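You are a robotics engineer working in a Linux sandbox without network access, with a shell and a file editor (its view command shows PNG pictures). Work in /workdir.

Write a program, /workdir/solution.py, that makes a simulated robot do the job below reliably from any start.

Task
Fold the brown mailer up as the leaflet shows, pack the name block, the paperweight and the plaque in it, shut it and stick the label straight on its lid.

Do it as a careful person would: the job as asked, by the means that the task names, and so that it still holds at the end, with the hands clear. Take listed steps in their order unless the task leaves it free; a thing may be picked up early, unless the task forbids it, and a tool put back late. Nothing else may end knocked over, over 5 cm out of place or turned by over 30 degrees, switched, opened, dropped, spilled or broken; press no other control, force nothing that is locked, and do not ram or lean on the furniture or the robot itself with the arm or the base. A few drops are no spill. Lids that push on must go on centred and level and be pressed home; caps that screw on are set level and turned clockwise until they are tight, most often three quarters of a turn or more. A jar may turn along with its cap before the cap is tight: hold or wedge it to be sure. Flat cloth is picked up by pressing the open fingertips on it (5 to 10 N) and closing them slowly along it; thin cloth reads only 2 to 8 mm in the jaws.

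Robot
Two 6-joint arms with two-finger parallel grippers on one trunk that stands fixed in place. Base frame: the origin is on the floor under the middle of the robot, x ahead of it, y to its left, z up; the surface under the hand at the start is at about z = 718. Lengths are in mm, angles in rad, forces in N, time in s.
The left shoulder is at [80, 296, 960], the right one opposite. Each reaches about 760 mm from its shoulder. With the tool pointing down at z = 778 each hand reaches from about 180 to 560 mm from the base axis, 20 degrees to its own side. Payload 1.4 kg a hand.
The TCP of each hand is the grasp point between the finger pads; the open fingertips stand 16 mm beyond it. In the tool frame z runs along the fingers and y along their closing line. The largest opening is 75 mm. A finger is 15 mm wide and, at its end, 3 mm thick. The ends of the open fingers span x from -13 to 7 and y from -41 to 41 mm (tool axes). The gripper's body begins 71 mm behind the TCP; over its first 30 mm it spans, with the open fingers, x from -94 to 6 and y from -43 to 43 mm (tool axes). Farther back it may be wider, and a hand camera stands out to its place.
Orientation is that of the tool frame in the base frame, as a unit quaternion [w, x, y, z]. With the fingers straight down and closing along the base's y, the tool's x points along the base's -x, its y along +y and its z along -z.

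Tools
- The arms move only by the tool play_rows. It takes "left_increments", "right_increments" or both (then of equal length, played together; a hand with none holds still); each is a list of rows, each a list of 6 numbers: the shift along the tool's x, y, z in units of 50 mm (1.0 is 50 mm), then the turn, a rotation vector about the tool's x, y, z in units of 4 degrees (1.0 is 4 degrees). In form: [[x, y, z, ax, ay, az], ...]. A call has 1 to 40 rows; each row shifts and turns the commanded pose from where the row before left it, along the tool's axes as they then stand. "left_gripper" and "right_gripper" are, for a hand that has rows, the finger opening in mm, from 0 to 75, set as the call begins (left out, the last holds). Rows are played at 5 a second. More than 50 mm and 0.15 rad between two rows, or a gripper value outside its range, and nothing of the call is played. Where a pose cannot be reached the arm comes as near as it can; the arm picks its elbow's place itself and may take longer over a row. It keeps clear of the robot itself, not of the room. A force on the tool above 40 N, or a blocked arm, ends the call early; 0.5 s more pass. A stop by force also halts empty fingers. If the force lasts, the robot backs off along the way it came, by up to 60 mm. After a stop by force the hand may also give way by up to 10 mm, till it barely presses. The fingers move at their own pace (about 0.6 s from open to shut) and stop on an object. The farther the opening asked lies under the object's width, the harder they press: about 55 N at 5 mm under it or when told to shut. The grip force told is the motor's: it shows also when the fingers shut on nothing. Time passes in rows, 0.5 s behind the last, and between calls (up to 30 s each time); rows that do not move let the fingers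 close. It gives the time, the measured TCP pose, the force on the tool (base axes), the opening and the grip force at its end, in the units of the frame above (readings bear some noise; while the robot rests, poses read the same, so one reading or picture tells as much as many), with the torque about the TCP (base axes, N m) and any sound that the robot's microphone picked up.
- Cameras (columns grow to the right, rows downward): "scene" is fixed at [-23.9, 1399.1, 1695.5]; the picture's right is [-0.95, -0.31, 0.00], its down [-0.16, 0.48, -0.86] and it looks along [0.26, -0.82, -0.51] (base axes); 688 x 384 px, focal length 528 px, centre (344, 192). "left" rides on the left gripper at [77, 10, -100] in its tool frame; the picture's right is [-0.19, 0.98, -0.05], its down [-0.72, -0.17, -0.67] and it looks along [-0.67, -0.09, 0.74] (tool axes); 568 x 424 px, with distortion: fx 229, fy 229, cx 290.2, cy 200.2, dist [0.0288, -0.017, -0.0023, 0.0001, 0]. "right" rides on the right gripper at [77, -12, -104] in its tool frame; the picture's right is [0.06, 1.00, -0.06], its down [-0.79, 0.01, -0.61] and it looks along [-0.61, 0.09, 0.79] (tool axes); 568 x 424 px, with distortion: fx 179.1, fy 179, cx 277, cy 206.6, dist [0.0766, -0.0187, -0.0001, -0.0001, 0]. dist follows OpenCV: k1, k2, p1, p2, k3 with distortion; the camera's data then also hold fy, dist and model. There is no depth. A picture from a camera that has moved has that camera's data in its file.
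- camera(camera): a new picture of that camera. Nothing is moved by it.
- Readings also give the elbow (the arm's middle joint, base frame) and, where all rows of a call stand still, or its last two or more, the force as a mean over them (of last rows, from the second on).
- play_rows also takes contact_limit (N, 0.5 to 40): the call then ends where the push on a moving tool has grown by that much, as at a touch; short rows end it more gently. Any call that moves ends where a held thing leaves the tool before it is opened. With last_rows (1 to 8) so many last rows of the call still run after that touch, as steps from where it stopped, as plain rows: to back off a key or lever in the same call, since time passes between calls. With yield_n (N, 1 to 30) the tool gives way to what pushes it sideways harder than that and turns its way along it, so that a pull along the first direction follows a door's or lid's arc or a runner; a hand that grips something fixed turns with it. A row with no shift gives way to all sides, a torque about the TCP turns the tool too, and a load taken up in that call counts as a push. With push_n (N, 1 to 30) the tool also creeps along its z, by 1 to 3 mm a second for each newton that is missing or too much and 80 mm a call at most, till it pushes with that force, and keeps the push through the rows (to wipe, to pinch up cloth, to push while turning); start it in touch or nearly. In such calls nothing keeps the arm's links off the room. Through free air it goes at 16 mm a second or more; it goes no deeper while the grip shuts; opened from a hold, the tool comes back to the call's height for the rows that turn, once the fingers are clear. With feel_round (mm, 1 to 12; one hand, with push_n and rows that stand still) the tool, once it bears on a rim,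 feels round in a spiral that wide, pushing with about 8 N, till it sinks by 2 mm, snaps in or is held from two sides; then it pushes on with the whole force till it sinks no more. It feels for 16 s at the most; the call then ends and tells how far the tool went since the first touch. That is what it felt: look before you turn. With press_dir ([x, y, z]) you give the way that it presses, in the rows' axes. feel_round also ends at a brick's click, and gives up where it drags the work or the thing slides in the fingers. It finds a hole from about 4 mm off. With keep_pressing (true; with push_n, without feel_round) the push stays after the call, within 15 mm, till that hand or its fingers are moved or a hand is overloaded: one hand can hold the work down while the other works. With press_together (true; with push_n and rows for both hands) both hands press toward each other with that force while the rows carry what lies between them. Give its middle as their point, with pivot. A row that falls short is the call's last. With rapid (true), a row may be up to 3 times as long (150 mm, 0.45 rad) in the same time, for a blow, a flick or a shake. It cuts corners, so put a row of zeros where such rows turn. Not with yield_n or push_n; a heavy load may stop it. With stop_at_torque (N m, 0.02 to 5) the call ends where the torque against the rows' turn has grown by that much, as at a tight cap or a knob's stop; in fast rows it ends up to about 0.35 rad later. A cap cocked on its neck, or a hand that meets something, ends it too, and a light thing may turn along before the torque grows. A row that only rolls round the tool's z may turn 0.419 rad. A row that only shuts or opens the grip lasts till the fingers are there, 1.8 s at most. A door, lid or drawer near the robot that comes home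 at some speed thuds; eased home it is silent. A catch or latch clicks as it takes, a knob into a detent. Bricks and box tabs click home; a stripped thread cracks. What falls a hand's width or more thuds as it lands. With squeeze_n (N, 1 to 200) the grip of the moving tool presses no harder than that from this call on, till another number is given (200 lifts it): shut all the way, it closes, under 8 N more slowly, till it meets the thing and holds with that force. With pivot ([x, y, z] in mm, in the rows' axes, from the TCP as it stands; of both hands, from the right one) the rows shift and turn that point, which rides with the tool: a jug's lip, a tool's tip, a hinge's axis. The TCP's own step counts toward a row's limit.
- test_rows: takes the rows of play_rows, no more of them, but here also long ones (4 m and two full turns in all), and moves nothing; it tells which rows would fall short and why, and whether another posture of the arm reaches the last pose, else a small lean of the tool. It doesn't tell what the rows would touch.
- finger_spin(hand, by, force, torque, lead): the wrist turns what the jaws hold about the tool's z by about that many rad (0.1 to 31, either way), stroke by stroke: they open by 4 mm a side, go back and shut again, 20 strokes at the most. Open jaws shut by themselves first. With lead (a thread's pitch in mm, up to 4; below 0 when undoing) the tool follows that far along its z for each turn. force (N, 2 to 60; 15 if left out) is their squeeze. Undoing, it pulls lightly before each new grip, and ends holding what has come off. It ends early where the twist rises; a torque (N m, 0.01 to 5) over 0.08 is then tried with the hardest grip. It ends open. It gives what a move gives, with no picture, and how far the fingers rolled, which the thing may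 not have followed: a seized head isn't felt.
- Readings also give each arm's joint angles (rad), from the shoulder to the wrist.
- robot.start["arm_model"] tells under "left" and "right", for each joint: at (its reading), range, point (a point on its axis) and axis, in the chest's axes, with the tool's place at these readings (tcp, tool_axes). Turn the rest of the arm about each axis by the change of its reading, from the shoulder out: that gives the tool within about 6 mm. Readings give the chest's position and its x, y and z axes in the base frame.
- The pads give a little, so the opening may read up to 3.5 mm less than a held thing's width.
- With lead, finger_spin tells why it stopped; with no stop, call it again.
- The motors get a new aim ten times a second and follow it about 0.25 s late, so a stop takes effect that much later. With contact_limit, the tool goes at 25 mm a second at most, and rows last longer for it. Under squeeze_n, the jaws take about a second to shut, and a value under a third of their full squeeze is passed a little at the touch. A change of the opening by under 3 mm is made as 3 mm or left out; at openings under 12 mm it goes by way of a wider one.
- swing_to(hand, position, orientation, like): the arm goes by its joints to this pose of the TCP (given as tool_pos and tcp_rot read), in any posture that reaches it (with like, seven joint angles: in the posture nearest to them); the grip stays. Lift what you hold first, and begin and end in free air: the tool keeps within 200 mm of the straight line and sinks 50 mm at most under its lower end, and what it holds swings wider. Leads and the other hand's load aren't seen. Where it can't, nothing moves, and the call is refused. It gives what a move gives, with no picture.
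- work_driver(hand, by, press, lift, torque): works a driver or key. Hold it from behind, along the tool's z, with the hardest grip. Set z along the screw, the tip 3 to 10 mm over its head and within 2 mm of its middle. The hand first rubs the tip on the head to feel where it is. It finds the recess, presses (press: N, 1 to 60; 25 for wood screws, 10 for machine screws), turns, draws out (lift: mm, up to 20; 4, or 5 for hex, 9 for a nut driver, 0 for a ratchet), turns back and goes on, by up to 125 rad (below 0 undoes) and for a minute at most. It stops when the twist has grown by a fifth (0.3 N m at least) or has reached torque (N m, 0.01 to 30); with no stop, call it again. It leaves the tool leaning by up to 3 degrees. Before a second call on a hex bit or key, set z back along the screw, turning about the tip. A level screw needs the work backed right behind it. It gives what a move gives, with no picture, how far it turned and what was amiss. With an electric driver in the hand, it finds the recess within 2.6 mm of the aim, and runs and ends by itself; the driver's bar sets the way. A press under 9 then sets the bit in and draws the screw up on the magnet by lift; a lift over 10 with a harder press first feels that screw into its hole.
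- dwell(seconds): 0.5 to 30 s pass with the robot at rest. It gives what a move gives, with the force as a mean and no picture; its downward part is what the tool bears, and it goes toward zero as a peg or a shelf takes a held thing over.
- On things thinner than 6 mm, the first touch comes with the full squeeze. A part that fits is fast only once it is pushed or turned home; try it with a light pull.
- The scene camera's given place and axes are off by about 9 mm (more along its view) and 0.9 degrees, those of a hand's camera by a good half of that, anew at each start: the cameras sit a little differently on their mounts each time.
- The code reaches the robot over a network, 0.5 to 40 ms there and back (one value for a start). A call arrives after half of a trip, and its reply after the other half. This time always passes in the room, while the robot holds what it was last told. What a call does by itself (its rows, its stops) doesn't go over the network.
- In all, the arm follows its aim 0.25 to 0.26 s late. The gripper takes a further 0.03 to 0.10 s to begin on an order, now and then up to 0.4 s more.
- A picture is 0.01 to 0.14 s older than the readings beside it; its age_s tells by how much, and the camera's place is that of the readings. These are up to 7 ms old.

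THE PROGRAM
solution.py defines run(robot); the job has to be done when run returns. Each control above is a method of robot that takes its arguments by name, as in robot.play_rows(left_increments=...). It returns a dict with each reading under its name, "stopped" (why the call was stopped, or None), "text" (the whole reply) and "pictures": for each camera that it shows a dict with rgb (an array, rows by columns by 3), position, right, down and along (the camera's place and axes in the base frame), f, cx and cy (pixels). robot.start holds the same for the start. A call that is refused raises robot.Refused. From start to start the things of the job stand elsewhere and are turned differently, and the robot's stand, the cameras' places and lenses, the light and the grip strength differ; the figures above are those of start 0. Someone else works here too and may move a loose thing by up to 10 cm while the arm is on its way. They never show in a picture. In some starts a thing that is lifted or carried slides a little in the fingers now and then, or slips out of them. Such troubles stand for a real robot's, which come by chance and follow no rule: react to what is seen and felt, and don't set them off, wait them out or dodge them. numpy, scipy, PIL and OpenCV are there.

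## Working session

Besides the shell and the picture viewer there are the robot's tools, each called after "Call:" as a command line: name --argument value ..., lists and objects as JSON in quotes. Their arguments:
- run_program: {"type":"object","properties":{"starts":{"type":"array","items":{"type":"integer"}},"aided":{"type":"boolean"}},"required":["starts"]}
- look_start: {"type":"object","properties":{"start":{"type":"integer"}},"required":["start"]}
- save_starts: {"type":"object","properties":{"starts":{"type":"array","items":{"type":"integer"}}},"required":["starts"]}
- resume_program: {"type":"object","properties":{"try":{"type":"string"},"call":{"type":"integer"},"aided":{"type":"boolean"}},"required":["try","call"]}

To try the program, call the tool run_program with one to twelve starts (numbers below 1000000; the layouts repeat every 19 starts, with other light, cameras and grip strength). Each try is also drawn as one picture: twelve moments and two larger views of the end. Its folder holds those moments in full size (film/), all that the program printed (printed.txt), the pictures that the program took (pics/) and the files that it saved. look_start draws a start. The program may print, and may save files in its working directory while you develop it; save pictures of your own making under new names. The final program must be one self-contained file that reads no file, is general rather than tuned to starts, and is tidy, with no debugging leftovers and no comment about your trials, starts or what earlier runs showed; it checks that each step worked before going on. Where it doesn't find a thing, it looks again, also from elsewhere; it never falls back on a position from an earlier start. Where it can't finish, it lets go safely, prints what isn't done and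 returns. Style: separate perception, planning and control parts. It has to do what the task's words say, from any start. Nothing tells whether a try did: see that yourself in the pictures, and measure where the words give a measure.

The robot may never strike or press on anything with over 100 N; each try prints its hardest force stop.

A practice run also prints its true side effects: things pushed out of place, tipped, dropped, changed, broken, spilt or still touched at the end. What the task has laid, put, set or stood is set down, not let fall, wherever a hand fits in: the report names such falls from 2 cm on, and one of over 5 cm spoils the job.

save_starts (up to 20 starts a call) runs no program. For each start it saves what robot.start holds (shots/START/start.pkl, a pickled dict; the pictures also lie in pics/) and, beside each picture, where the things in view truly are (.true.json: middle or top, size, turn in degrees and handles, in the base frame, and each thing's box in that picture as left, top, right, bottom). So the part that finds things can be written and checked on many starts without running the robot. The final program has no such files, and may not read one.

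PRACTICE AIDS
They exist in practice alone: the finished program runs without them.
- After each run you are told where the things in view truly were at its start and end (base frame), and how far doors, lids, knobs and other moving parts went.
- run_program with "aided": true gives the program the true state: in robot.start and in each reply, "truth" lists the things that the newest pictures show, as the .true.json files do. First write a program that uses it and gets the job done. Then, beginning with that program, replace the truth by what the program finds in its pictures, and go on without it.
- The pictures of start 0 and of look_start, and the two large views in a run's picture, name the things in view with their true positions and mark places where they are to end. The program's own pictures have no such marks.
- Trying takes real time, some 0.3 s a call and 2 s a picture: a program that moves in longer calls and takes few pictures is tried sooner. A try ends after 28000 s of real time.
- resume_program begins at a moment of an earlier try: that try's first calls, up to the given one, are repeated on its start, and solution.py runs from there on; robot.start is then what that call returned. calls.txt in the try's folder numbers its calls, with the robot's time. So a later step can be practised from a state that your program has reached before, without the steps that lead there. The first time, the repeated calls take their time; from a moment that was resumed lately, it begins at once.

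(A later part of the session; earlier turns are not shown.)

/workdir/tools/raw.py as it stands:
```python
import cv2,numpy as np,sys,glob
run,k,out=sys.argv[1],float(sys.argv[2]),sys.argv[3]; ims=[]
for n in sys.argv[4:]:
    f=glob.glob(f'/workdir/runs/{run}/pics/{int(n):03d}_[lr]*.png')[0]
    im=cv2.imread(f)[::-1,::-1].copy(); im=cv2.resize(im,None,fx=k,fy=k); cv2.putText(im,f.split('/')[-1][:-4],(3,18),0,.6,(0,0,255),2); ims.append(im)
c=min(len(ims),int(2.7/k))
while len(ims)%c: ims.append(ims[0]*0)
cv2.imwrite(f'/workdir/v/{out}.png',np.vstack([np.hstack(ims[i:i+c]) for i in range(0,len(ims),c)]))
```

View /workdir/runs/145_start610/film.png

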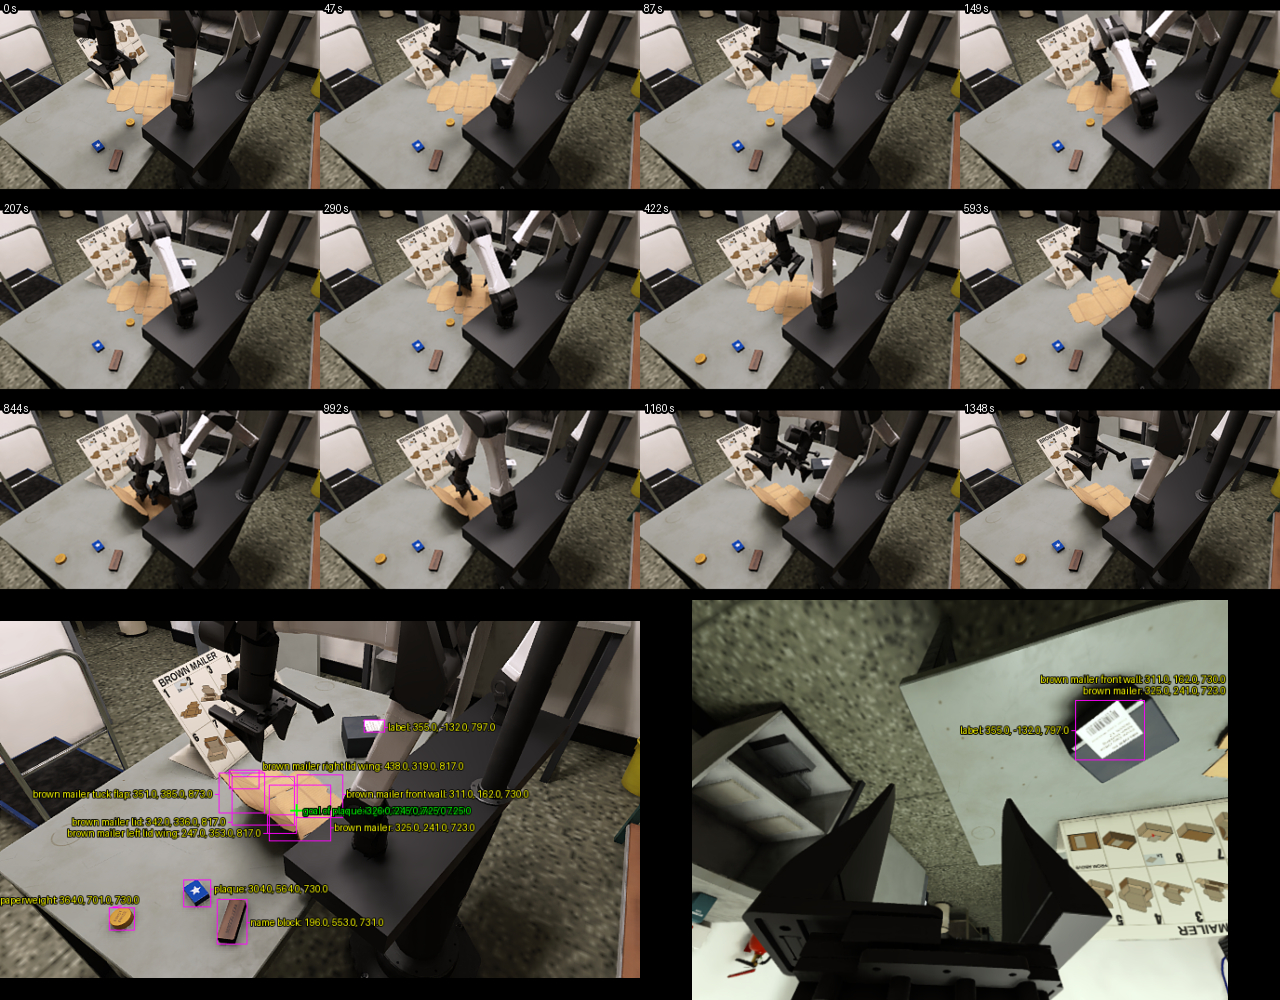

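```bash
cd /workdir && sed -n 1,217p src/hands.py; sed -n 263,310p src/hands.py; grep -n "def label_key" -A36 src/loads.py
```

```text
from motion import *

# ======================================================================================================
# Control: looking round, and working in a thing's frame
# ======================================================================================================

SURVEY_JOINTS = ((-.25, -.1, 1.85, 1.42), (-.25, -.25, 1.85, 1.15), (.7, -.25, 1.85, 1.15), (.45, .15, 1.55, 1.42),
                 (-.9, -.1, 1.85, 1.3), (.1, .3, 1.3, 1.2), (.9, .1, 1.6, 1.4), (-1.4, -.1, 1.85, 1.3))
TABLE_FRICTION, SOFTNESS = .58, .25
CAMERA_PLACE = np.array([77, 0, -102.])


def azimuth_to_shoulder(hand, point):
    return np.arctan2(*(SHOULDER[hand] - point)[1::-1]) / DEG


def aimed_at(target, distance, R, aim=22):
    """The pose in which a tool's camera has the target clear of the fingers."""
    return frame(R, target - R @ (CAMERA_PLACE + distance * turn(1, -aim * DEG)[:, 2]))


class Eyes:
    """Takes the hands' cameras to where they see what is needed."""

    def __init__(self, arms, scene):
        self.arms, self.scene, self.belief = arms, scene, scene.belief

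    def within_reach(self, hand, poses, berth=20):
        q, margin = inverse(hand, poses)
        arm = balls(hand, q, 75)
        return (margin > .12) & (clearance(*arm, self.scene.obstacles()) > berth) & (
            apart(arm, self.arms.balls(OTHER[hand])) > 15 + berth)

    def view_from(self, hand, pose):
        """A picture from a pose, or from as far as the hand gets on its way there."""
        try:
            if not self.within_reach(hand, pose):
                self.arms.park(OTHER[hand])
            self.arms.travel(hand, pose, 75)
        except Setback:
            self.arms.synchronise()
        return self.arms.view(hand)

    def look_at(self, hand, target, distance, azimuth, lean=0, span=0):
        """A picture of the target, from as near to that side as the arm allows.

        With a span, as little as can be is to be hidden of a square that wide round the target."""
        choices = sorted(product(range(-120, 121, 20), (0, 15, 30, 45), (0, -35, 35, -70, 70), (1, 1.25, 1.6)),
                         key=lambda c: abs(c[0]) + 1.5 * abs(c[1] - lean) + abs(c[2]) / 2 + 150 * c[3])
        poses = np.array([aimed_at(target, distance * farther, leaning(azimuth + swing, by, azimuth + swing + roll))
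                          for swing, by, roll, farther in choices])
        poses = list(poses[self.within_reach(hand, poses)])
        if span:
            square = target + grid(*[(-span / 2, 0, span / 2)] * 2, [10]).reshape(-1, 3)
            poses.sort(key=lambda T: self.scene.hidden(apply(T, CAMERA_PLACE), square).sum())
        return self.view_from(hand, poses[0]) if poses else None

    def look_round(self, postures):
        views = []
        for azimuth, *pitches in postures:
            for hand in HANDS:
                views.append(self.view_from(hand, forward(hand, np.array([-SIDE[hand] * azimuth, *pitches, 0, 0]))[0]))
                self.belief.see_fingertips(views[-1])
        return views

    def survey(self):
        """Finds everything on the table."""
        views = []
        for postures, enough in ((SURVEY_JOINTS[:4], 1), (SURVEY_JOINTS[4:], .7), (SURVEY_JOINTS[2:6], 0)):
            views += self.look_round(postures)
            first = self.belief.discover_mailer(views[4:])
            if first is None:
                continue
            for view in reversed(views):
                if view is not first:
                    self.belief.refind_mailer(view, 50)
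            if self.scene.find_fixtures(views, enough):
                self.calibrate()
                self.scene.find_fixtures(views, 0)
                if all([self.scene.find_item(name, views) for name in ITEMS]):
                    return
        raise Setback('the mailer, the label or a thing to be packed is nowhere to be seen')

    def calibrate(self):
        """Learns the arms' errors from pictures of the flat blank in postures that differ widely."""
        random, middle = np.random.default_rng(0), apply(self.belief.box, (0, 50, 0))
        for hand in HANDS:
            self.arms.park(OTHER[hand])
            home = azimuth_to_shoulder(hand, middle)
            poses = np.array([aimed_at(middle + random.normal(0, 40, 3) * [1, 1, 0], random.uniform(190, 280),
                                       leaning(*random.uniform((-80, 0, -90), (80, 50, 90)) + [home, 0, home]))
                              for _ in range(400)])
            poses = poses[self.within_reach(hand, poses, 45)]
            q = inverse(hand, poses)[0]
            chosen = [norm(q - q.mean(0)).argmin()]
            while len(chosen) < 6:
                chosen.append(norm(q[:, None] - q[chosen]).min(1).argmax())
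            for i in sorted(chosen, key=lambda i: q[i, 5]):
                view = self.view_from(hand, poses[i])
                self.belief.see_fingertips(view)
                self.belief.see_mailer(view)

    def glance(self, hand):
        if not self.belief.confirm_mailer(self.arms.view(hand)):
            raise Setback('the mailer has moved')

    def views_of(self, target, distance):
        """Pictures from both sides and from the front, as far as the arms can get them."""
        views = []
        for hand in sorted(HANDS, key=self.arms.is_parked):
            with suppress(Setback):
                self.arms.park(OTHER[hand])
            views += [self.look_at(hand, target, distance, azimuth * SIDE[hand], 15) for azimuth in (150, 95)]
        return [view for view in views if view]

    def inspect(self, intent):
        """Measures the mailer's place and folds anew."""
        self.arms.synchronise()
        self.scene.intent = intent
        meant = self.scene.meant_shape()
        for doubt in (1, 2, 3):
            views = self.views_of(apply(level(meant[:3], self.belief.table), (0, 20, 40)), 210 + 50 * doubt)
            if views and self.belief.track_mailer(views, meant, doubt):
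                self.scene.intent = {}
                self.arms.synchronise()
                return
        raise Setback('the mailer cannot be made out')

    def locate_item(self, name):
        """Finds an item anew: where it last was, or else anywhere."""
        for swing, postures in ((0, SURVEY_JOINTS[:4]), (40, SURVEY_JOINTS), (-40, ())):
            spot = level(self.scene.items[name], self.belief.table)[:3, 3]
            hand = min(HANDS, key=lambda hand: norm(SHOULDER[hand] - spot))
            self.arms.park(OTHER[hand])
            view = self.look_at(hand, spot, 240, azimuth_to_shoulder(hand, spot) + swing, span=100)
            if view and self.spot_item(name, view, 130, .45) is not None:
                return
            self.scene.find_item(name, self.look_round(postures))
        raise Setback(f'the {name} is nowhere to be seen')

    def spot_label(self, hand, T, azimuth):
        """The label's frame, if it lies near T; else None."""
        for distance, swing in ((190, 0), (240, 50), (240, -50)):
            view = self.look_at(hand, T[:3, 3], distance, azimuth + swing)
            if view:
                found, share = measure_label(self.belief, view, T)
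                if share > .7:
                    return found
        return None

    def locate_label(self, hand):
        """Finds the label on its feeder anew: where that last was, or else anywhere."""
        for postures in (SURVEY_JOINTS, ()):
            found = self.spot_label(hand, self.scene.label_frame, self.scene.feeder[2] - 90)
            if found is not None:
                self.scene.feeder = place_of(found)
                return
            self.scene.find_feeder(self.look_round(postures), 1)
        raise Setback('there is no label on the feeder')

    def spot_item(self, name, view, reach, enough):
        """An item's frame as seen from the hand's present posture, or None."""
        item, steps, places = ITEMS[name], np.arange(-reach, reach + 1, 8), [self.scene.items[name]]
        if self.scene.find_item(name, [view], places[0][:2] + grid(steps, steps)):
            places += [self.scene.items[name] + swing * Z for swing in range(0, 720 // item.corner_count, 30)]
        T, share = measure_item(self.belief, view, item, places)
        self.scene.items[name] = place_of(T) if share > enough else places[0]
        return T if share > enough else None


class Hand:
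    """One hand at work in a thing's frame, which a mirror of -1 turns left for right."""

    def __init__(self, eyes, name, mirror=1, partner=None, origin=None):
        self.eyes, self.arms, self.name, self.mirror, self.partner = eyes, eyes.arms, name, mirror, partner
        self.origin = eyes.belief.box if origin is None else origin
        self.engaged = False
        self.earlier_clicks = self.arms.clicks

    @property
    def reading(self):
        return self.arms.reading[self.name]

    @property
    def angles(self):
        return self.eyes.belief.angles if self.mirror > 0 else swap_sides(self.eyes.belief.angles)

    def reach(self, key, gap=None):
        self.arms.travel(self.name, placed(key, self.origin, self.mirror).pose, gap)
        self.engaged = True

    def look(self):
        self.eyes.glance(self.name)
        self.origin = self.eyes.belief.box

    def inspect(self, intent):
        """Leaves the work for both cameras to measure the mailer anew."""
        self.engaged = False
        self.eyes.inspect(intent)
        self.arms.park(self.partner)
        self.origin = self.eyes.belief.box

    def go(self, *keys, gap=None, braced=False, **options):
        """With braced, the partner takes up most of the sideways force."""
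        stops = [{self.name: placed(key, self.origin, self.mirror)} for key in keys]
        if braced:
            holding = self.arms.goal[self.partner]
            for stop in stops:
                stop[self.partner] = Key(holding.pose, holding.force * Z - stop[self.name].force * [.7, .7, 0])
        if gap is not None:
            options[self.name + '_gripper'] = gap
        self.arms.play(stops or [{self.name: self.arms.goal[self.name]}], **options)

    def grip(self, squeeze, least, most):
        self.go(gap=0, hold=5, squeeze_n=squeeze)
        self.expect(least <= self.reading.gap <= most, 'the fingers missed their hold')


    def leave(self):
        """Stops pressing, lets go and draws back, each as far as it can be done."""
        if not self.engaged:
            return
        self.engaged, T = False, self.arms.goal[self.name].pose
        with suppress(Setback):
            self.arms.play([{self.name: Key(T)}])
        with suppress(Setback):
            if self.reading.gripping:
                self.release(min(self.reading.gap + 20, 75))
        with suppress(Setback):
            self.arms.play([{self.name: Key(shift(0, 0, up) @ T @ shift(0, 0, -back))}
                            for up, back in ((5, 0), (30, 5), (35, 30))], squeeze_n=200)


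class ItemHand(Hand):
    """A hand on its way to a loose item."""

    def __init__(self, eyes, name, item, place):
        super().__init__(eyes, name, origin=level(place, eyes.belief.table))
        self.item, self.planned = item, place

    def look(self):
        view = self.arms.view(self.name)
        seen = self.eyes.spot_item(self.item, view, 32, .68)
        if seen is None:
            seen = self.eyes.spot_item(self.item, view, 130, .68)
        if seen is None:
            return
        change = place_of(seen) - self.planned
        change[2] = wrap(change[2], 180) * (ITEMS[self.item].corner_count == 4)
        self.expect(norm(change) < 25, f'the {self.item} has moved')
        self.origin = level(self.planned + change, seen[2, 3])


class LabelHand(Hand):
    """A hand on its way to the label feeder."""

    def __init__(self, eyes, name):
        super().__init__(eyes, name, origin=eyes.scene.label_frame)

    def look(self):
        T, share = measure_label(self.eyes.belief, self.arms.view(self.name), self.origin)
        self.expect(share > .3, 'the label has moved')
        if share > .6:
            self.origin = level(place_of(T), T[2, 3])
54:def label_key(y, z, slope, swing, camera):
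55-    """A key at the label's near end, with a finger above it and one below."""
56-    return at((0, y, z), turn(0, -slope * DEG) @ turn(2, swing * DEG) @ axes(Y, camera * X))
57-
58-
59-def peel_label(hand, swing, camera, slope):
60-    """Raises the label's free end to the slope of the fingers, pinches it, and draws it off."""
61-    key = label_key(-27, -2, slope, swing, camera)
62-    before = Key(shift(26 * np.tan(swing * DEG), -26, 5) @ key.pose)
63-    hand.reach(raised(before, 30), 22)
64-    hand.look()
65-    lifted = label_key(-13 - 13.5 * np.cos(slope * DEG), 13.5 * np.sin(slope * DEG) - 2, slope, swing, camera)
66-    hand.go(before, key, lifted, step=8, hold=1)
67-    hand.grip(200, -2, 3)
68-    hand.go(*(label_key(y, z, slope + z / 6, swing, camera) for y, z in ((-32, 8), (-39, 20), (-44, 40), (-44, 80))),
69-            step=6)
70-
71-
72-def on_lid(key):
73-    return Key(shift(*LABEL_SPOT) @ key.pose)
74-
75-
76-def lay_label(hand, swing, camera, slope):
77-    """Sets the label's far end on the lid, and lowers its near end in an arc about that."""
78-    arc = [on_lid(label_key(39 - 67 * np.cos(angle), 67 * np.sin(angle), slope, swing, camera))
79-           for angle in np.linspace(slope + 3, 5, 6) * DEG]
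80-    hand.reach(raised(arc[0], 22))
81-    hand.look()
82-    hand.go(*arc, step=6, hold=1)
83-
84-
85-def let_label_go(hand, swing, camera, slope):
86-    first, *others = (on_lid(label_key(y, z, slope, swing, camera))
87-                      for y, z in ((-25, 12), (-32, 12), (-46, 15), (-55, 18), (-62, 30)))
88-    hand.go(first, gap=12, hold=3)
89-    hand.go(*others, step=4)
90-
```

```bash
cd /workdir && cp v/a.png v/ends145.png; ls runs/145_start617/pics | grep png | sort -n | tail -48 | tr '\n' ' '; echo; ls runs/145_start610/pics | grep png | sort -n | sed -n '20,200p' | sed 's/.png//; s/_left/l/; s/_right/r/' | tr '\n' ' '; echo; awk '{printf "%s:%s%s ", $1, int($2), substr($4,1,1)}' runs/145_start610/calls.txt | cut -c350-; echo; sed -n 1,150p src/folds.py
```

```text
1023_right.png 1028_right.png 1034_left.png 1051_left.png 1053_left.png 1057_right.png 1059_right.png 1064_right.png 1077_right.png 1079_right.png 1082_left.png 1084_left.png 1089_right.png 1092_right.png 1099_right.png 1101_right.png 1104_left.png 1106_left.png 1112_right.png 1115_right.png 1122_right.png 1124_right.png 1127_left.png 1129_left.png 1134_right.png 1137_right.png 1144_right.png 1146_right.png 1149_left.png 1151_left.png 1156_right.png 1159_right.png 1167_right.png 1169_right.png 1172_left.png 1174_left.png 1179_right.png 1182_right.png 1189_right.png 1191_right.png 1194_left.png 1196_left.png 1201_right.png 1204_right.png 1211_right.png 1213_right.png 1216_left.png 1218_left.png 
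056r 058r 061r 063r 069l 075r 085r 119l 121l 125r 127r 135l 140r 150r 182l 185l 188r 190r 197l 199l 201l 220l 223l 226r 228r 234l 245l 247l 251r 253r 260l 265r 274r 305l 307l 311r 313r 318r 323l 354l 356l 359r 361r 368l 379l 381l 385r 387r 393l 398r 412l 414l 417r 419r 426l 431r 445l 447l 450r 452r 459l 464r 478l 480l 483r 485r 491l 496r 510l 512l 515r 517r 524l 529r 543l 545l 548r 550r 556l 561r 575l 577l 580r 582r 
137p 52:137c 53:139p 54:140p 55:141p 56:148p 57:148c 58:151p 59:152p 60:153p 61:154p 62:157p 63:159p 64:161p 65:163p 66:163c 67:165p 68:166p 69:168p 70:169p 71:171p 72:172p 73:174p 74:175p 75:176p 76:178p 77:180p 78:181p 79:183p 80:184p 81:185p 82:187p 83:189p 84:190p 85:192p 86:194p 87:194p 88:196p 89:197p 90:199p 91:199s 92:200s 93:207p 94:212p 95:212c 96:215p 97:215c 98:218p 99:226p 100:226c 101:228p 102:228c 103:232s 104:233s 105:240p 106:241p 107:246p 108:246c 109:248p 110:249p 111:251p 112:257p 113:257c 114:260p 115:261p 116:262p 117:264p 118:266p 119:268p 120:270p 121:272p 122:272c 123:274p 124:275p 125:277p 126:278p 127:280p 128:281p 129:283p 130:284p 131:286p 132:287p 133:289p 134:290p 135:292p 136:293p 137:295p 138:296p 139:298p 140:299p 141:302p 142:303p 143:304p 144:305p 145:306p 146:308p 147:309s 148:309s 149:316p 150:320p 151:320c 152:322p 153:322c 154:326p 155:333p 156:333c 157:336p 158:336c 159:339s 160:340s 161:377p 162:380p 163:380c 164:384p 165:384c 166:386p 167:386c 168:389p 169:390p 170:390p 171:392p 172:393p 173:399p 174:400p 175:402p 176:403p 177:404p 178:406p 179:406p 180:407p 181:409p 182:409s 183:410s 184:419p 185:419c 186:421p 187:421c 188:425p 189:432p 190:432c 191:435p 192:435c 193:437s 194:437s 195:449p 196:454p 197:454c 198:457p 199:458p 200:460p 201:461p 202:463p 203:464p 204:465p 205:466s 206:467s 207:470p 208:470c 209:473p 210:473c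 211:476p 212:484p 213:484c 214:487p 215:487c 216:489s 217:489s 218:496p 219:497p 220:502p 221:502c 222:505p 223:506p 224:507p 225:514p 226:514c 227:517p 228:518p 229:519p 230:520p 231:523p 232:525p 233:527p 234:528p 235:528c 236:531p 237:532p 238:533p 239:534p 240:537p 241:537p 242:540p 243:541p 244:542p 245:543p 246:546p 247:546p 248:549p 249:550p 250:551p 251:552p 252:554p 253:555p 254:558p 255:559p 256:560p 257:562p 258:563p 259:564p 260:565s 261:566s 262:572p 263:577p 264:577c 265:579p 266:579c 267:585p 268:593p 269:593c 270:596p 271:596c 272:599s 273:599s 274:601p 275:607p 276:607c 277:609p 278:610p 279:612p 280:616p 281:616c 282:619p 283:619p 284:621p 285:622p 286:624p 287:627p 288:629p 289:630p 290:632p 291:639p 292:641p 293:649p 294:651p 295:653p 296:657p 297:674d 298:676p 299:677p 300:678p 301:680p 302:681p 303:682p 304:683s 305:684s 306:691p 307:700p 308:701p 309:701c 310:704p 311:704c 312:708p 313:716p 314:716c 315:719p 316:719c 317:724s 318:725s 319:743p 320:744p 321:751p 322:751c 323:753p 324:754p 325:755p 326:757p 327:758p 328:759p 329:761p 330:761s 331:762s 332:768p 333:768c 334:776p 335:776c 336:782p 337:790p 338:790c 339:793p 340:793c 341:795s 342:796s 343:804p 344:805p 345:809p 346:809c 347:812p 348:813p 349:814p 350:822p 351:822c 352:823p 353:827p 354:844d 355:846p 356:846p 357:848p 358:849p 359:850p 360:851s 361:852s 362:860p 363:863p 364:863c 365:865p 366:865c 367:871p 368:879p 369:879c 370:881p 371:881c 372:885s 373:885s 374:894p 375:895p 376:901p 377:901c 378:903p 379:904p 380:905p 381:913p 382:913c 383:915p 384:918p 385:935d 386:937p 387:937p 388:939p 389:940p 390:942p 391:942s 392:943s 393:951p 394:954p 395:954c 396:957p 397:957c 398:963p 399:971p 400:971c 401:973p 402:973c 403:977s 404:977s 405:986p 406:987p 407:992p 408:992c 409:994p 410:995p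 411:996p 412:1005p 413:1005c 414:1006p 415:1010p 416:1026d 417:1028p 418:1029p 419:1030p 420:1031p 421:1033p 422:1034s 423:1034s 424:1042p 425:1045p 426:1045c 427:1048p 428:1048c 429:1053p 430:1061p 431:1061c 432:1063p 433:1063c 434:1067s 435:1068s 436:1076p 437:1077p 438:1083p 439:1083c 440:1085p 441:1086p 442:1087p 443:1095p 444:1095c 445:1097p 446:1100p 447:1117d 448:1119p 449:1119p 450:1121p 451:1122p 452:1124p 453:1124s 454:1125s 455:1133p 456:1136p 457:1136c 458:1139p 459:1139c 460:1145p 461:1153p 462:1153c 463:1155p 464:1155c 465:1159s 466:1160s 467:1168p 468:1169p 469:1174p 470:1174c 471:1176p 472:1177p 473:1178p 474:1187p 475:1187c 476:1188p 477:1192p 478:1208d 479:1210p 480:1211p 481:1212p 482:1213p 483:1215p 484:1216s 485:1216s 486:1224p 487:1227p 488:1227c 489:1229p 490:1229c 491:1235p 492:1243p 493:1243c 494:1245p 495:1245c 496:1249s 497:1250s 498:1258p 499:1259p 500:1264p 501:1264c 502:1266p 503:1267p 504:1269p 505:1277p 506:1277c 507:1278p 508:1282p 509:1298d 510:1300p 511:1301p 512:1302p 513:1303p 514:1305p 515:1306s 516:1306s 517:1314p 518:1317p 519:1317c 520:1319p 521:1319c 522:1325p 523:1333p 524:1333c 525:1335p 526:1335c 527:1340s 528:1340s 529:1348p 

from hands import *

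# ======================================================================================================
# Control: what a hand does to the mailer, in the mailer's frame and for its right side
# ======================================================================================================

PRY_GAP, CREASE_TIME, TUCKED_IN = 40, 8, 70


def at(point, R, force=(0, 0, 0), offset=0):
    return Key(tool_at(np.asarray(point, float), R, offset), np.asarray(force, float))


def raised(key, height):
    return Key(shift(0, 0, height) @ key.pose)


def backed(key, distance):
    return Key(key.pose @ shift(0, 0, -distance))


def bearing(key, newtons):
    return Key(key.pose, -newtons * Z)


def across(toward, lean, camera, tilt):
    """A tool that closes along an azimuth and leans that way, then tilts toward its camera (1: at the left)."""
    return leaning(toward, lean, toward + 90 * camera) @ turn(1, -tilt * DEG)


class Crease:
    """Puts a fingertip on the outer face of a panel that hinges on the floor."""

    def __init__(self, name, along, camera, tilt):
        self.outward, self.camera, self.tilt = PANELS[name].outward, camera, tilt
        self.origin = PANELS[name].hinge + along * abs(np.cross(Z, self.outward))

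    def key(self, fold, radius, lean, gap=0, push=0, lift=0, down=0, above=0):
        out, normal = (np.cos(a * DEG) * self.outward + np.sin(a * DEG) * Z for a in (fold, fold + 90))
        R = across(np.arctan2(self.outward[1], self.outward[0]) / DEG, lean, self.camera, self.tilt)
        return at(self.origin + radius * out - HALF_CARD * normal + (above + self.tilt / 15) * Z, R,
                  lift * normal - push * out - down * Z, self.camera * (gap / 2 if gap else -2.5))


def touch(hand, key, force):
    """Comes down on a key, ever more slowly, and presses there."""
    light = min(force, 7)
    hand.go(*(raised(key, height) for height in (12, 8, 6, 4, 2, 0)), bearing(key, light / 2), bearing(key, light),
            hold=1)
    hand.feel_height()
    hand.go(bearing(key, (light + force) / 2), bearing(key, force))


def pin(hand, point, R, force, gap=0):
    key = at((*point, HALF_CARD)[:3], R)
    hand.reach(raised(key, 30), gap)
    hand.look()
    touch(hand, key, force)


def grip_wall(hand, point, R, force):
    key = at(point, R)
    hand.reach(raised(key, 45), 32)
    hand.look()
    hand.go(key)
    hand.grip(40, 1, 14)
    hand.go(bearing(key, force))


def right_wall(hand, end, point, lean):
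    """Turns the front or the back wall upright by its ear, which may have sprung outward."""
    def key(fold, force=0, out=0):
        T = about(PANELS[end].hinge, np.cross(PANELS[end].outward, Z), fold - 90)
        return Key(T @ at(point + out * X, leaning(-90, lean, -90)).pose, -force * Z)

    hand.reach(backed(key(hand.angles[end], out=6), 60), 36)
    hand.look()
    hand.go(key(hand.angles[end], out=6))
    hand.go(key(hand.angles[end]), gap=24)
    hand.grip(20, 1, 9)
    hand.go(key(84, 4), key(93, 4), key(94, 8), hold=4)
    hand.go(key(93))
    hand.go(gap=24, hold=4)
    hand.go(backed(key(88), 60))


def pin_upright(hand, lean, *pinning):
    """Rights both walls first, since the ears of leaning walls stand too high for a side to close over them."""
    right_wall(hand, 'front', (85, -22, 26), lean)
    right_wall(hand, 'back', (85, 17, 12), 40)
    hand.inspect({'front': 88, 'back': 86})
    pin(hand, *pinning)


def edge_height(hand, name):
    """How far the free edge of a panel stands off the table."""
    panel = PANELS[name]
    return apply(panel_frame(name, hand.angles), (panel.outline @ panel.outward[:2]).max() * panel.outward)[2]


def pry(hand, crease, radius, angle, leans, pushes, lift):
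    """Lifts a flat panel by the friction of one fingertip on its cut edge, till a crease yields."""
    def key(fold=0, out=0, **load):
        return crease.key(fold, radius + out, np.interp(fold, (0, angle), leans), PRY_GAP, **load)

    def rising(folds):
        return [key(fold, -2, push=np.interp(fold, (0, angle), pushes), lift=np.interp(fold, (0, 15), (0, lift)))
                for fold in folds]

    first = np.array([-1, 0, 1, 2, 4, 9]) / radius / DEG
    hand.reach(key(out=9, above=30), PRY_GAP)
    hand.look()
    for harder in (0, 2, 4):
        touch(hand, key(out=7), 7)
        hand.go(key(out=7, down=2), key(out=-1, push=4, down=3 + harder), key(out=-4, push=12, down=7 + harder),
                hold=1, braced=True)
        hand.go(key(out=-2, push=3, down=7), hold=1, braced=True)
        hand.go(key(out=-2, push=pushes[0], down=8 + harder), *rising(first), braced=True)
        if norm(hand.miss()) < 13:
            break
        hand.go(key(out=-2, above=10), braced=True)
    hand.go(*rising(np.linspace(first[-1], angle, 10)[1:]), braced=True)
    hand.go(key(angle), key(angle * .7), key(angle * .4), key(angle * .4, 14), braced=True)


def pry_front(hand, tilt):
    crease = Crease('front', 40, 1, tilt)
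    if hand.angles['front'] < 5:
        pry(hand, crease, 54, 30, (7, 7), (12, 14), 4)
    pry(hand, crease, 54, 64, (18, 33), (9, 4), 3.5)


def push_over(hand, crease, start, end):
    """Pushes a wall over, far enough to spring back to upright, and holds it there while its crease sets."""
    def key(fold, lift=0):
        return crease.key(fold, 45, np.interp(fold, (70, 140), (52, 40)), lift=lift)

    hand.go(*(key(fold, np.interp(fold, (40, 140), (3.5, 6.5)))
              for fold in (*np.linspace(start, 130, 11), 136, 141, 145, *range(148, end + 1, 2))))
    hand.wait(2 * CREASE_TIME)
    hand.go(*map(key, range(145, 59, -20)), crease.key(40, 70, 52))


def fold_front(hand, tilt):
    crease, rest = Crease('front', 40, 1, tilt), hand.angles['front']
    hand.reach(crease.key(max(rest - 25, 0), 85, 50, above=25), 0)
    hand.look()
    hand.go(crease.key(max(rest - 12, 8), 62, 50))
    push_over(hand, crease, rest, 150)
```

View /workdir/v/a.png

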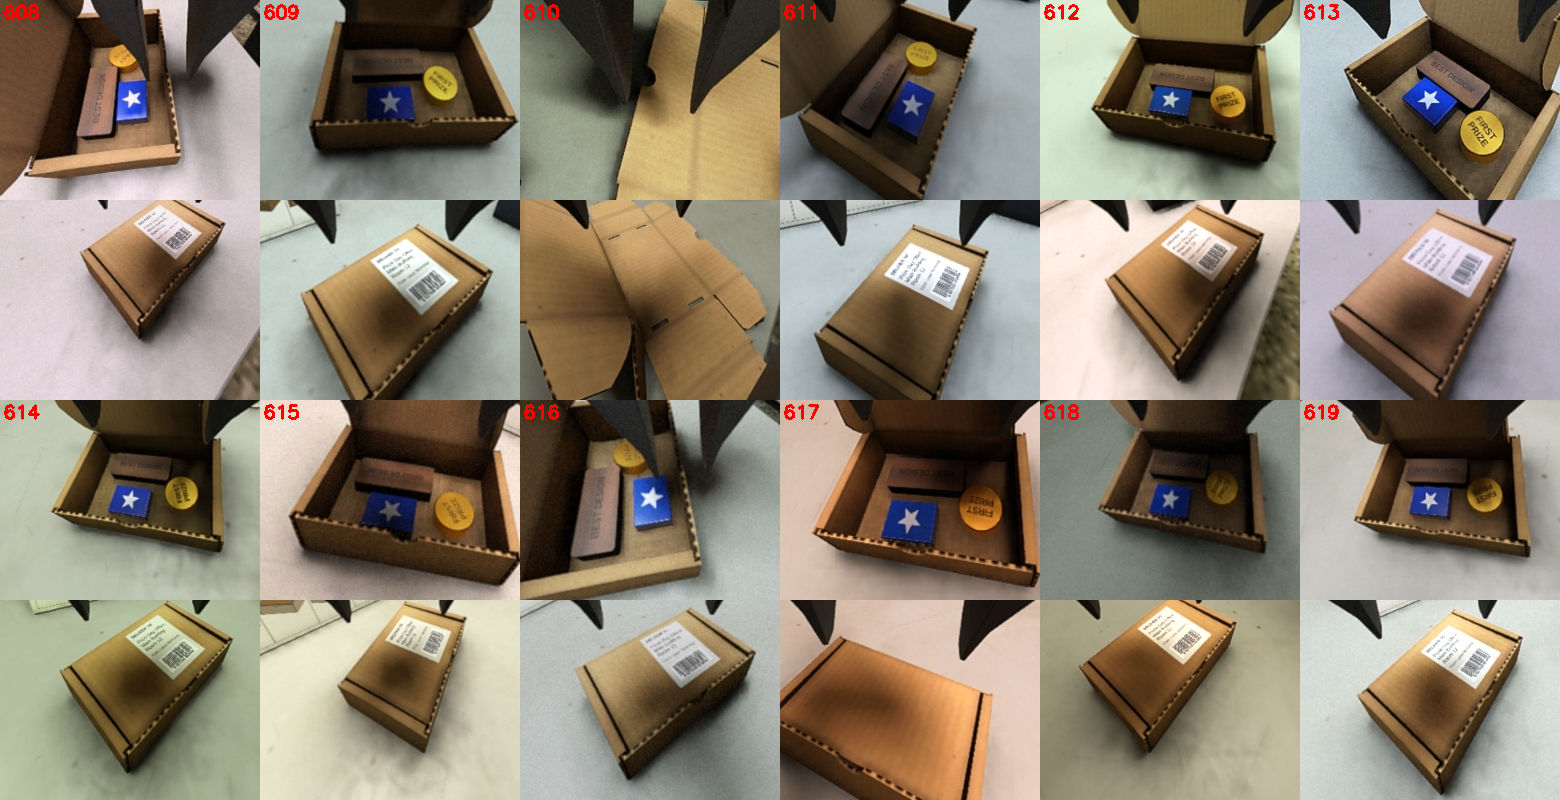

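```bash
cd /workdir; python tools/raw.py 145_start617 0.9 b 1064 1089 1092 1112 1115 1137; sed -n 1,200p tools/devjob.py
```

```text
"""development only: runs the job with logging; AID replaces the inspection's result by the truth"""
import sys; sys.path.insert(0,'/workdir/tools')
from harness import *
from job import *
import traceback
I=lambda p:str(np.round(p).astype(int).tolist()).replace(' ','')
AB={n:''.join(w[0] for w in n.split()) for n in HINGES}
def true_frame(t): return level([*t['centre'][:2],t['yaw']],t['centre'][2])
def main(robot,AID=False,resume=None,until=None,patch=None,most=None,split=()):
    spy=Spy(robot); job=Job(spy); b=spy.belief=job.belief; eyes,arms,sc=job.eyes,job.arms,job.scene; D={'G':np.eye(4),'last':{}}; t0=time.time(); out=[]
    def tangles(): return {n:spy.truth[n]['now'] for n in HINGES if n in spy.truth}
    def tbox(): return D['G']@true_frame(spy.truth['brown mailer'])
    def err():
        if 'brown mailer' not in spy.truth: return ''
        e=place_of(inv(tbox())@b.box); a=tangles()
        return f"err{I(np.r_[e,b.box[2,3]-tbox()[2,3]])} "+' '.join(f'{AB[n]}{b.angles[n]-a[n]:+.0f}' for n in a if abs(b.angles[n]-a[n])>(9 if n[-3:] in('top','ner') else 5))
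    def state():
        a=tangles() or b.angles; m=spy.truth.get('brown mailer'); o=' '.join(f'{AB[n]}{v:.0f}' for n,v in a.items() if abs(v-D['last'].get(n,0))>1.5); D['last'].update({n:v for n,v in a.items() if abs(v-D['last'].get(n,0))>1.5})
        return (I([*m['centre'][:2],m['yaw']])+(f" tilt{m['tilt']}" if m['tilt'] else '') if m else I(b.state[PLACE]))+' '+o
    def wrapm(obj,name,pre=None,post=None):
        f=getattr(obj,name)
        def g(*a,**k):
            if pre: pre(*a,**k)
            try: r=f(*a,**k)
            except Setback as e:
                if not hasattr(e,'seen'): e.seen=1; spy.log('!!',spy.n,str(e)[:60],'@',' '.join(f'{x.name}:{x.lineno}' for x in traceback.extract_tb(e.__traceback__)[1:] if x.name not in('g','act','go','play'))); out.append(f'!{spy.n} {str(e)[:40]}')
                raise
            if post: post(r,*a,**k)
            return r
        setattr(obj,name,g)
    def tag(t): return lambda *a,**k: setattr(spy,'tag',t+' '+job.steps[0].name)
    def truth_in():
        T=tbox(); b.reset(PLACE,place_of(T),(1.5,1.5,.5))
        for n,v in tangles().items(): b.reset([FOLDS[HINGES.index(n)]],v,1 if abs(v)>1 else .1)
    def inspected(r,*a,**k):
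        e='' if AID else err()
        if AID: truth_in()
        spy.log('  =',spy.n,f"t{spy.r['clock']:.0f}",state(),e)
    def surveyed(r):
        if 'brown mailer' in spy.truth: D['G']=b.box@inv(true_frame(spy.truth['brown mailer']))
        spy.log('survey',spy.n,state(),I(b.state[PLACE]),'feeder',I(sc.feeder),*[n[:3]+I(p)+ierr(n) for n,p in sc.items.items()])
    def ierr(n):
        if n not in spy.truth: return ''
        e=sc.items[n]-place_of(D['G']@true_frame(spy.truth[n])); e[2]=wrap(e[2],180)*(n!='paperweight'); return 'e'+I(e)
    def inbox(n):
        if n not in spy.truth: return ''
        T=inv(true_frame(spy.truth['brown mailer']))@true_frame(spy.truth[n]); return f"{n[:3]}{I(np.r_[T[:3,3],place_of(T)[2],spy.truth[n]['tilt']])}"
    def save(step):
        if D.get('step')==step.name: return
        D['step']=step.name
        pickle.dump((b.state,b.covariance,{k:v for k,v in vars(sc).items() if k!='belief'},{k:getattr(arms,k) for k in('command','goal','lag')},len(job.steps),D,spy.truth,spy.n),open(f'at{spy.n}.pkl','wb'))
        spy.log('STEP',23-len(job.steps),step.name,'@',spy.n); out.append(f'{23-len(job.steps)}')
        if until and until in step.name: raise KeyboardInterrupt
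    def desc(way): return ' + '.join(f"{r.hand[0]}{r.mirror:+d} {r.action.__name__}{[a for a in r.arguments if np.isscalar(a)]} r{r.risk}" for r in way)
    wrapm(eyes,'inspect',tag('inspect'),inspected); wrapm(eyes,'survey',tag('survey'),surveyed)
    wrapm(eyes,'glance',tag('glance'),lambda r,h:spy.log('   glance',spy.n,h[0],err()))
    os.makedirs('meant',exist_ok=True); wrapm(b,'track_mailer',lambda v,m,d:pickle.dump(m,open('meant/%04d.pkl'%spy.n,'wb')),lambda r,v,m,d:r or spy.log('!!',spy.n,'lost',d,len(v)))
    wrapm(eyes,'locate_item',tag('item')); wrapm(eyes,'locate_label',tag('label'))
    wrapm(eyes,'spot_item',None,lambda r,n,*a:spy.log('   spot',spy.n,n,r is not None,I(sc.items[n]),ierr(n)))
    wrapm(job,'work_at',save); wrapm(job,'advance'); wrapm(job,'fold',lambda w:(spy.log('  fold',spy.n,desc(w)),out.append('.')))
    wrapm(eyes,'spot_label',None,lambda r,h,T,a:spy.log('   label',spy.n,r is not None and I(np.r_[place_of(inv(T)@r),r[2,3]-T[2,3]])))
    wrapm(job,'stick_label',lambda w:spy.log('  label',spy.n,desc(w)))
    wrapm(job,'carry',lambda n,p,pl,d:spy.log('  carry',spy.n,n,p.hand[0],I(pl),'>',I(place_of(d))),lambda r,n,*a:spy.log('   put',spy.n,inbox(n)))
    wrapm(job.planner,'best_handle',None,lambda r,p,t,b:(spy.log('  move',spy.n,desc([r[1]]),I(r[1].arguments[0]),I(r[2][-1]),f'{len(r[2])}/{len(p)}'),out.append('m')))
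    def after(name,kw):
        m=spy.truth.get('brown mailer'); M=inv(tbox()) if m else inv(b.box); a=tangles(); o=''
        for h in HANDS:
            if h+'_increments' in kw:
                r=Reading(spy.r,h); tip=apply(M@b.tool(r),fingertip()); o+=f" {h[0]}{I(tip)} d{I(tip-apply(M@arms.goal[h].pose,fingertip()))} F{I(M[:3,:3]@r.force)} g{r.gap:.0f}"+(f"/{spy.r[h+'_gripper_force']:.0f}" if abs(spy.r[h+'_gripper_force'])>1.5 and r.gap>.8 else '')
        cur={**a,**({'x':m['centre'][0],'y':m['centre'][1],'yaw':m['yaw'],'tilt':m['tilt']} if m else {})}; L=D.setdefault('fine',{})
        ch={n:v for n,v in cur.items() if abs(v-L.get(n,0))>1.5}; L.update(ch)
        print(spy.n,name[:2],o,*[f'{AB.get(n,n)}{v:.0f}' for n,v in ch.items()],file=fine,flush=True)
    fine=open('fine.txt','w'); spy.after=after
    if most:
        import job as J; J.MOST_TRIES=most
    play0=arms.play
    def play(stops,step=25,hold=0,**o):
        names=[f.name for f in traceback.extract_stack()]
        if not any(n in split for n in names[-3:]): return play0(stops,step,hold,**o)
        k=max(1,len(stops)//4)
        for i in range(0,len(stops),k): play0(stops[i:i+k],step,hold*(i+k>=len(stops)),**o)
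    arms.play=play
    if patch: patch(job,spy,locals())
    try:
        if resume:
            st,cov,scv,av,n,D0,tr,spy.n=pickle.load(open('/workdir/runs/'+resume+'.pkl','rb')); b.state,b.covariance=st,cov; vars(sc).update(scv); vars(arms).update(av); D.update(D0); D['step']=None; spy.truth={**tr,**spy.truth}
            job.peelings=job.planner.peelings(); job.steps=job_steps(job.peelings)[-n-(int(resume[:3])<108):]
            job.go_through_steps()
        else: job.do()
        job.steps=[Step('end',*[0]*4)]; out.append('DONE')
    except Setback as e: out.append(f'STOP {e}')
    except KeyboardInterrupt: pass
    except Exception: spy.log(traceback.format_exc()); out.append('CRASH '+traceback.format_exc()[-300:])
    for h in HANDS:
        with suppress(Setback): arms.park(h)
    D['last']={}; end=' '.join([state(),*map(inbox,[*ITEMS,'label'])]); spy.log('END',' '.join(out),end,f"n{spy.n} sim{spy.r['clock']:.0f} real{time.time()-t0:.0f}")
```

View /workdir/v/b.png

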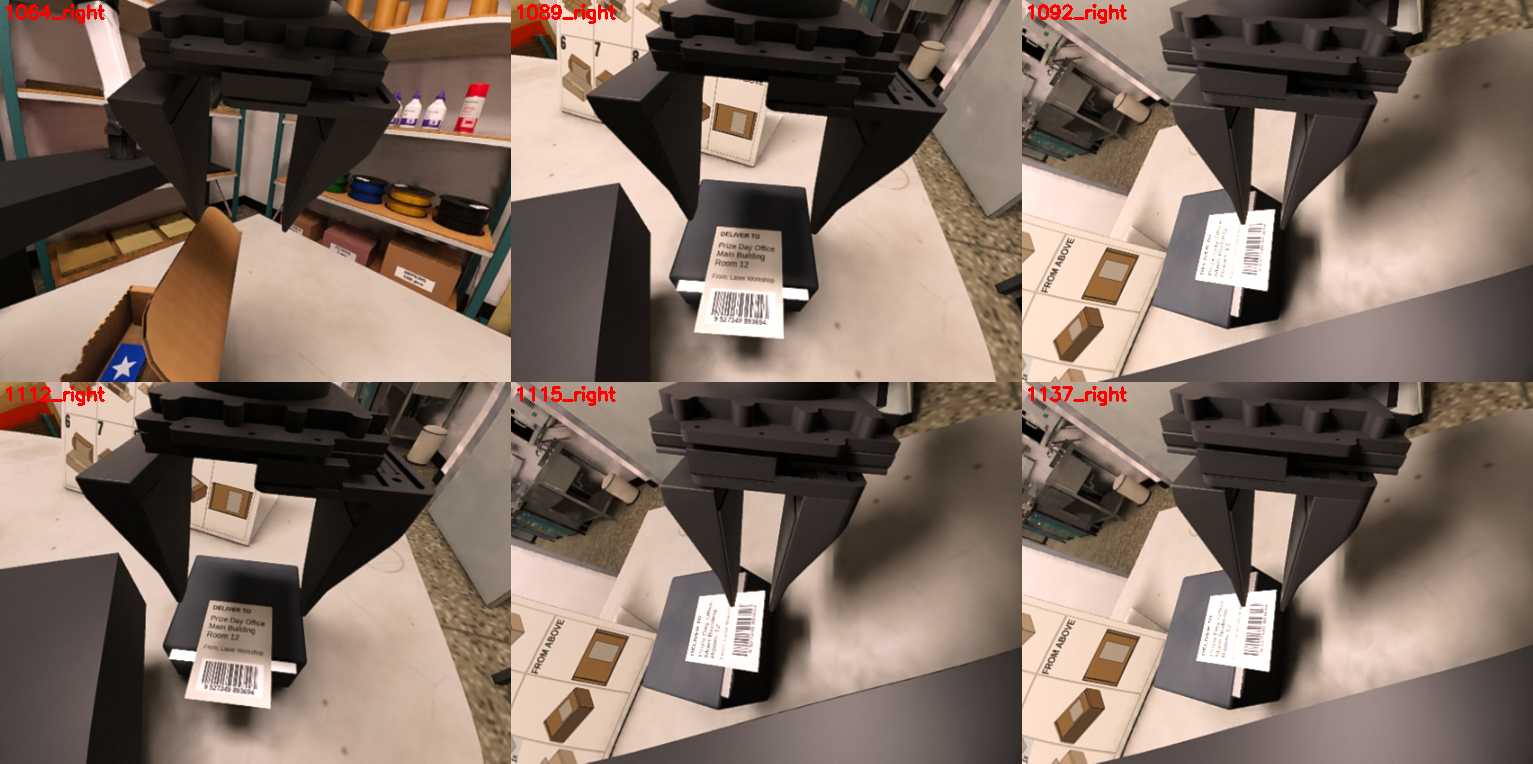

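```bash
cd /workdir && export OMP_NUM_THREADS=1; sed -n 1,75p src/sight.py; cat runs/145_start617/pics/1092_right.json | head -c 900; grep -n "warmth" src/*.py | cut -c1-170
```

```text
from mailer import *

# ======================================================================================================
# Perception: single pictures
# ======================================================================================================


def linear(rgb):
    """Undoes, roughly, the way in which the cameras compress bright colours."""
    return -np.log(1 - (np.clip(rgb, 0, 255) + 6) / 296)


def warmth(tone):
    return tone[..., 0] - tone[..., 2]


def is_card(tone):
    return (warmth(tone) > np.interp(tone[..., 0], [-1.5, -.5], [.6, .36])) & (tone[..., 0] > -2.8)


def is_dark(tone):
    return (tone.mean(-1) < -1.3) & ~is_card(tone)


class View:
    """A hand camera's picture; a colour's tone is its logarithm relative to the table's colour."""

    def __init__(self, picture, reading):
        self.reading, self.hand = reading, reading.hand
        self.rgb = np.asarray(picture['rgb'], np.float32)
        self.focal = np.array([picture['f'], picture.get('fy', picture['f'])])
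        self.centre = np.array([picture['cx'], picture['cy']])
        self.distortion = np.array(picture.get('dist', np.zeros(5)), float)
        R = Rotation.from_matrix(np.column_stack([picture[k] for k in ('right', 'down', 'along')]))
        self.mount = inv(reading.pose) @ frame(R.as_matrix(), picture['position'])
        smooth = cv2.GaussianBlur(self.rgb, (0, 0), .8)
        self.white = linear(np.median(smooth[smooth[..., 2] >= np.percentile(smooth[..., 2], 88)], 0))
        self.tone = self.tone_of(smooth)
        self.card = np.where(is_card(self.tone), 1, np.where(is_dark(self.tone), 0, -1)).astype(np.float32)

    def tone_of(self, rgb):
        return np.log(linear(rgb) / self.white)

    def project(self, camera, points):
        local = apply(inv(camera), points)
        x, y = (local[..., i] / np.maximum(local[..., 2], 5) for i in (0, 1))
        k1, k2, p1, p2, k3 = self.distortion
        r2 = np.minimum(x * x + y * y, 3.2)
        radial = 1 + r2 * (k1 + r2 * (k2 + r2 * k3))
        bent = np.stack([x * radial + 2 * p1 * x * y + p2 * (r2 + 2 * x * x),
                         y * radial + 2 * p2 * x * y + p1 * (r2 + 2 * y * y)], -1)
        return bent * self.focal + self.centre

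    def contains(self, pixels, border=6):
        return ((pixels > border) & (pixels < np.array(self.rgb.shape[1::-1]) - 1 - border)).all(-1)


def sample(image, pixels, outside=0):
    """An image's values at a two-dimensional array of places (column, row)."""
    return cv2.remap(image, pixels.astype(np.float32), None, cv2.INTER_LINEAR, borderValue=(outside,) * 3)


def square_to(along, outward):
    """Unit vectors in a picture, at right angles to the first ones and on the side of the second."""
    across = unit(along)[:, ::-1] * [1, -1]
    return across * np.sign(dot(outward, across))[:, None]


def find_edges(view, pixels, normals, widths, reach, half=4):
    """Seeks along each normal for a face, a darker cut side of the given width, and a background.

    Gives the offsets tried, the misfit at each, and the tones on the near and the far side."""
    steps = np.arange(-reach - half, reach + half + .01, .5)
    line = pixels[:, None] + normals[:, None] * (steps[:, None] + widths[:, None, None] / 2)
    along = (normals[:, ::-1] * [-1, 1])[:, None]
{"position": [-9.9, -431.7, 940.0], "right": [0.7992, -0.2696, 0.5371], "down": [-0.5071, -0.7822, 0.3619], "along": [0.3226, -0.5616, -0.7619], "f": 234.4, "cx": 289.7, "cy": 219.8, "fy": 234.5, "dist": [0.0537, -0.0306, -0.0012, -0.0024, 0], "model": "radial", "age_s": 0.026}src/belief.py:145:            allowed = (warmth(near) - warmth(far) > .2) & ~is_dark(near) & ~is_dark(far) & ~edges.on_card[:, None]
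src/sight.py:13:def warmth(tone):
src/sight.py:18:    return (warmth(tone) > np.interp(tone[..., 0], [-1.5, -.5], [.6, .36])) & (tone[..., 0] > -2.8)
src/things.py:9:    return (abs(warmth(tone)) < .25) & (tone[..., 1] > -.8)
src/things.py:13:    return (warmth(tone) < .35) & (tone[..., 1] > -.45)
src/things.py:26:    return (shade(tone) > .45) & (warmth(tone) > .2) & (tone[..., 2] + shade(tone) > -.7) & (tone[..., 0] > -2)
src/things.py:30:    return (abs(warmth(tone) + .25) < .3) & (abs(tone[..., 1] + 1.6) < 1)
src/things.py:34:    return warmth(tone) < -.6
src/things.py:170:        return (abs(warmth(near)) < .3) & (near[..., 2] > far[..., 2] + .3)
```

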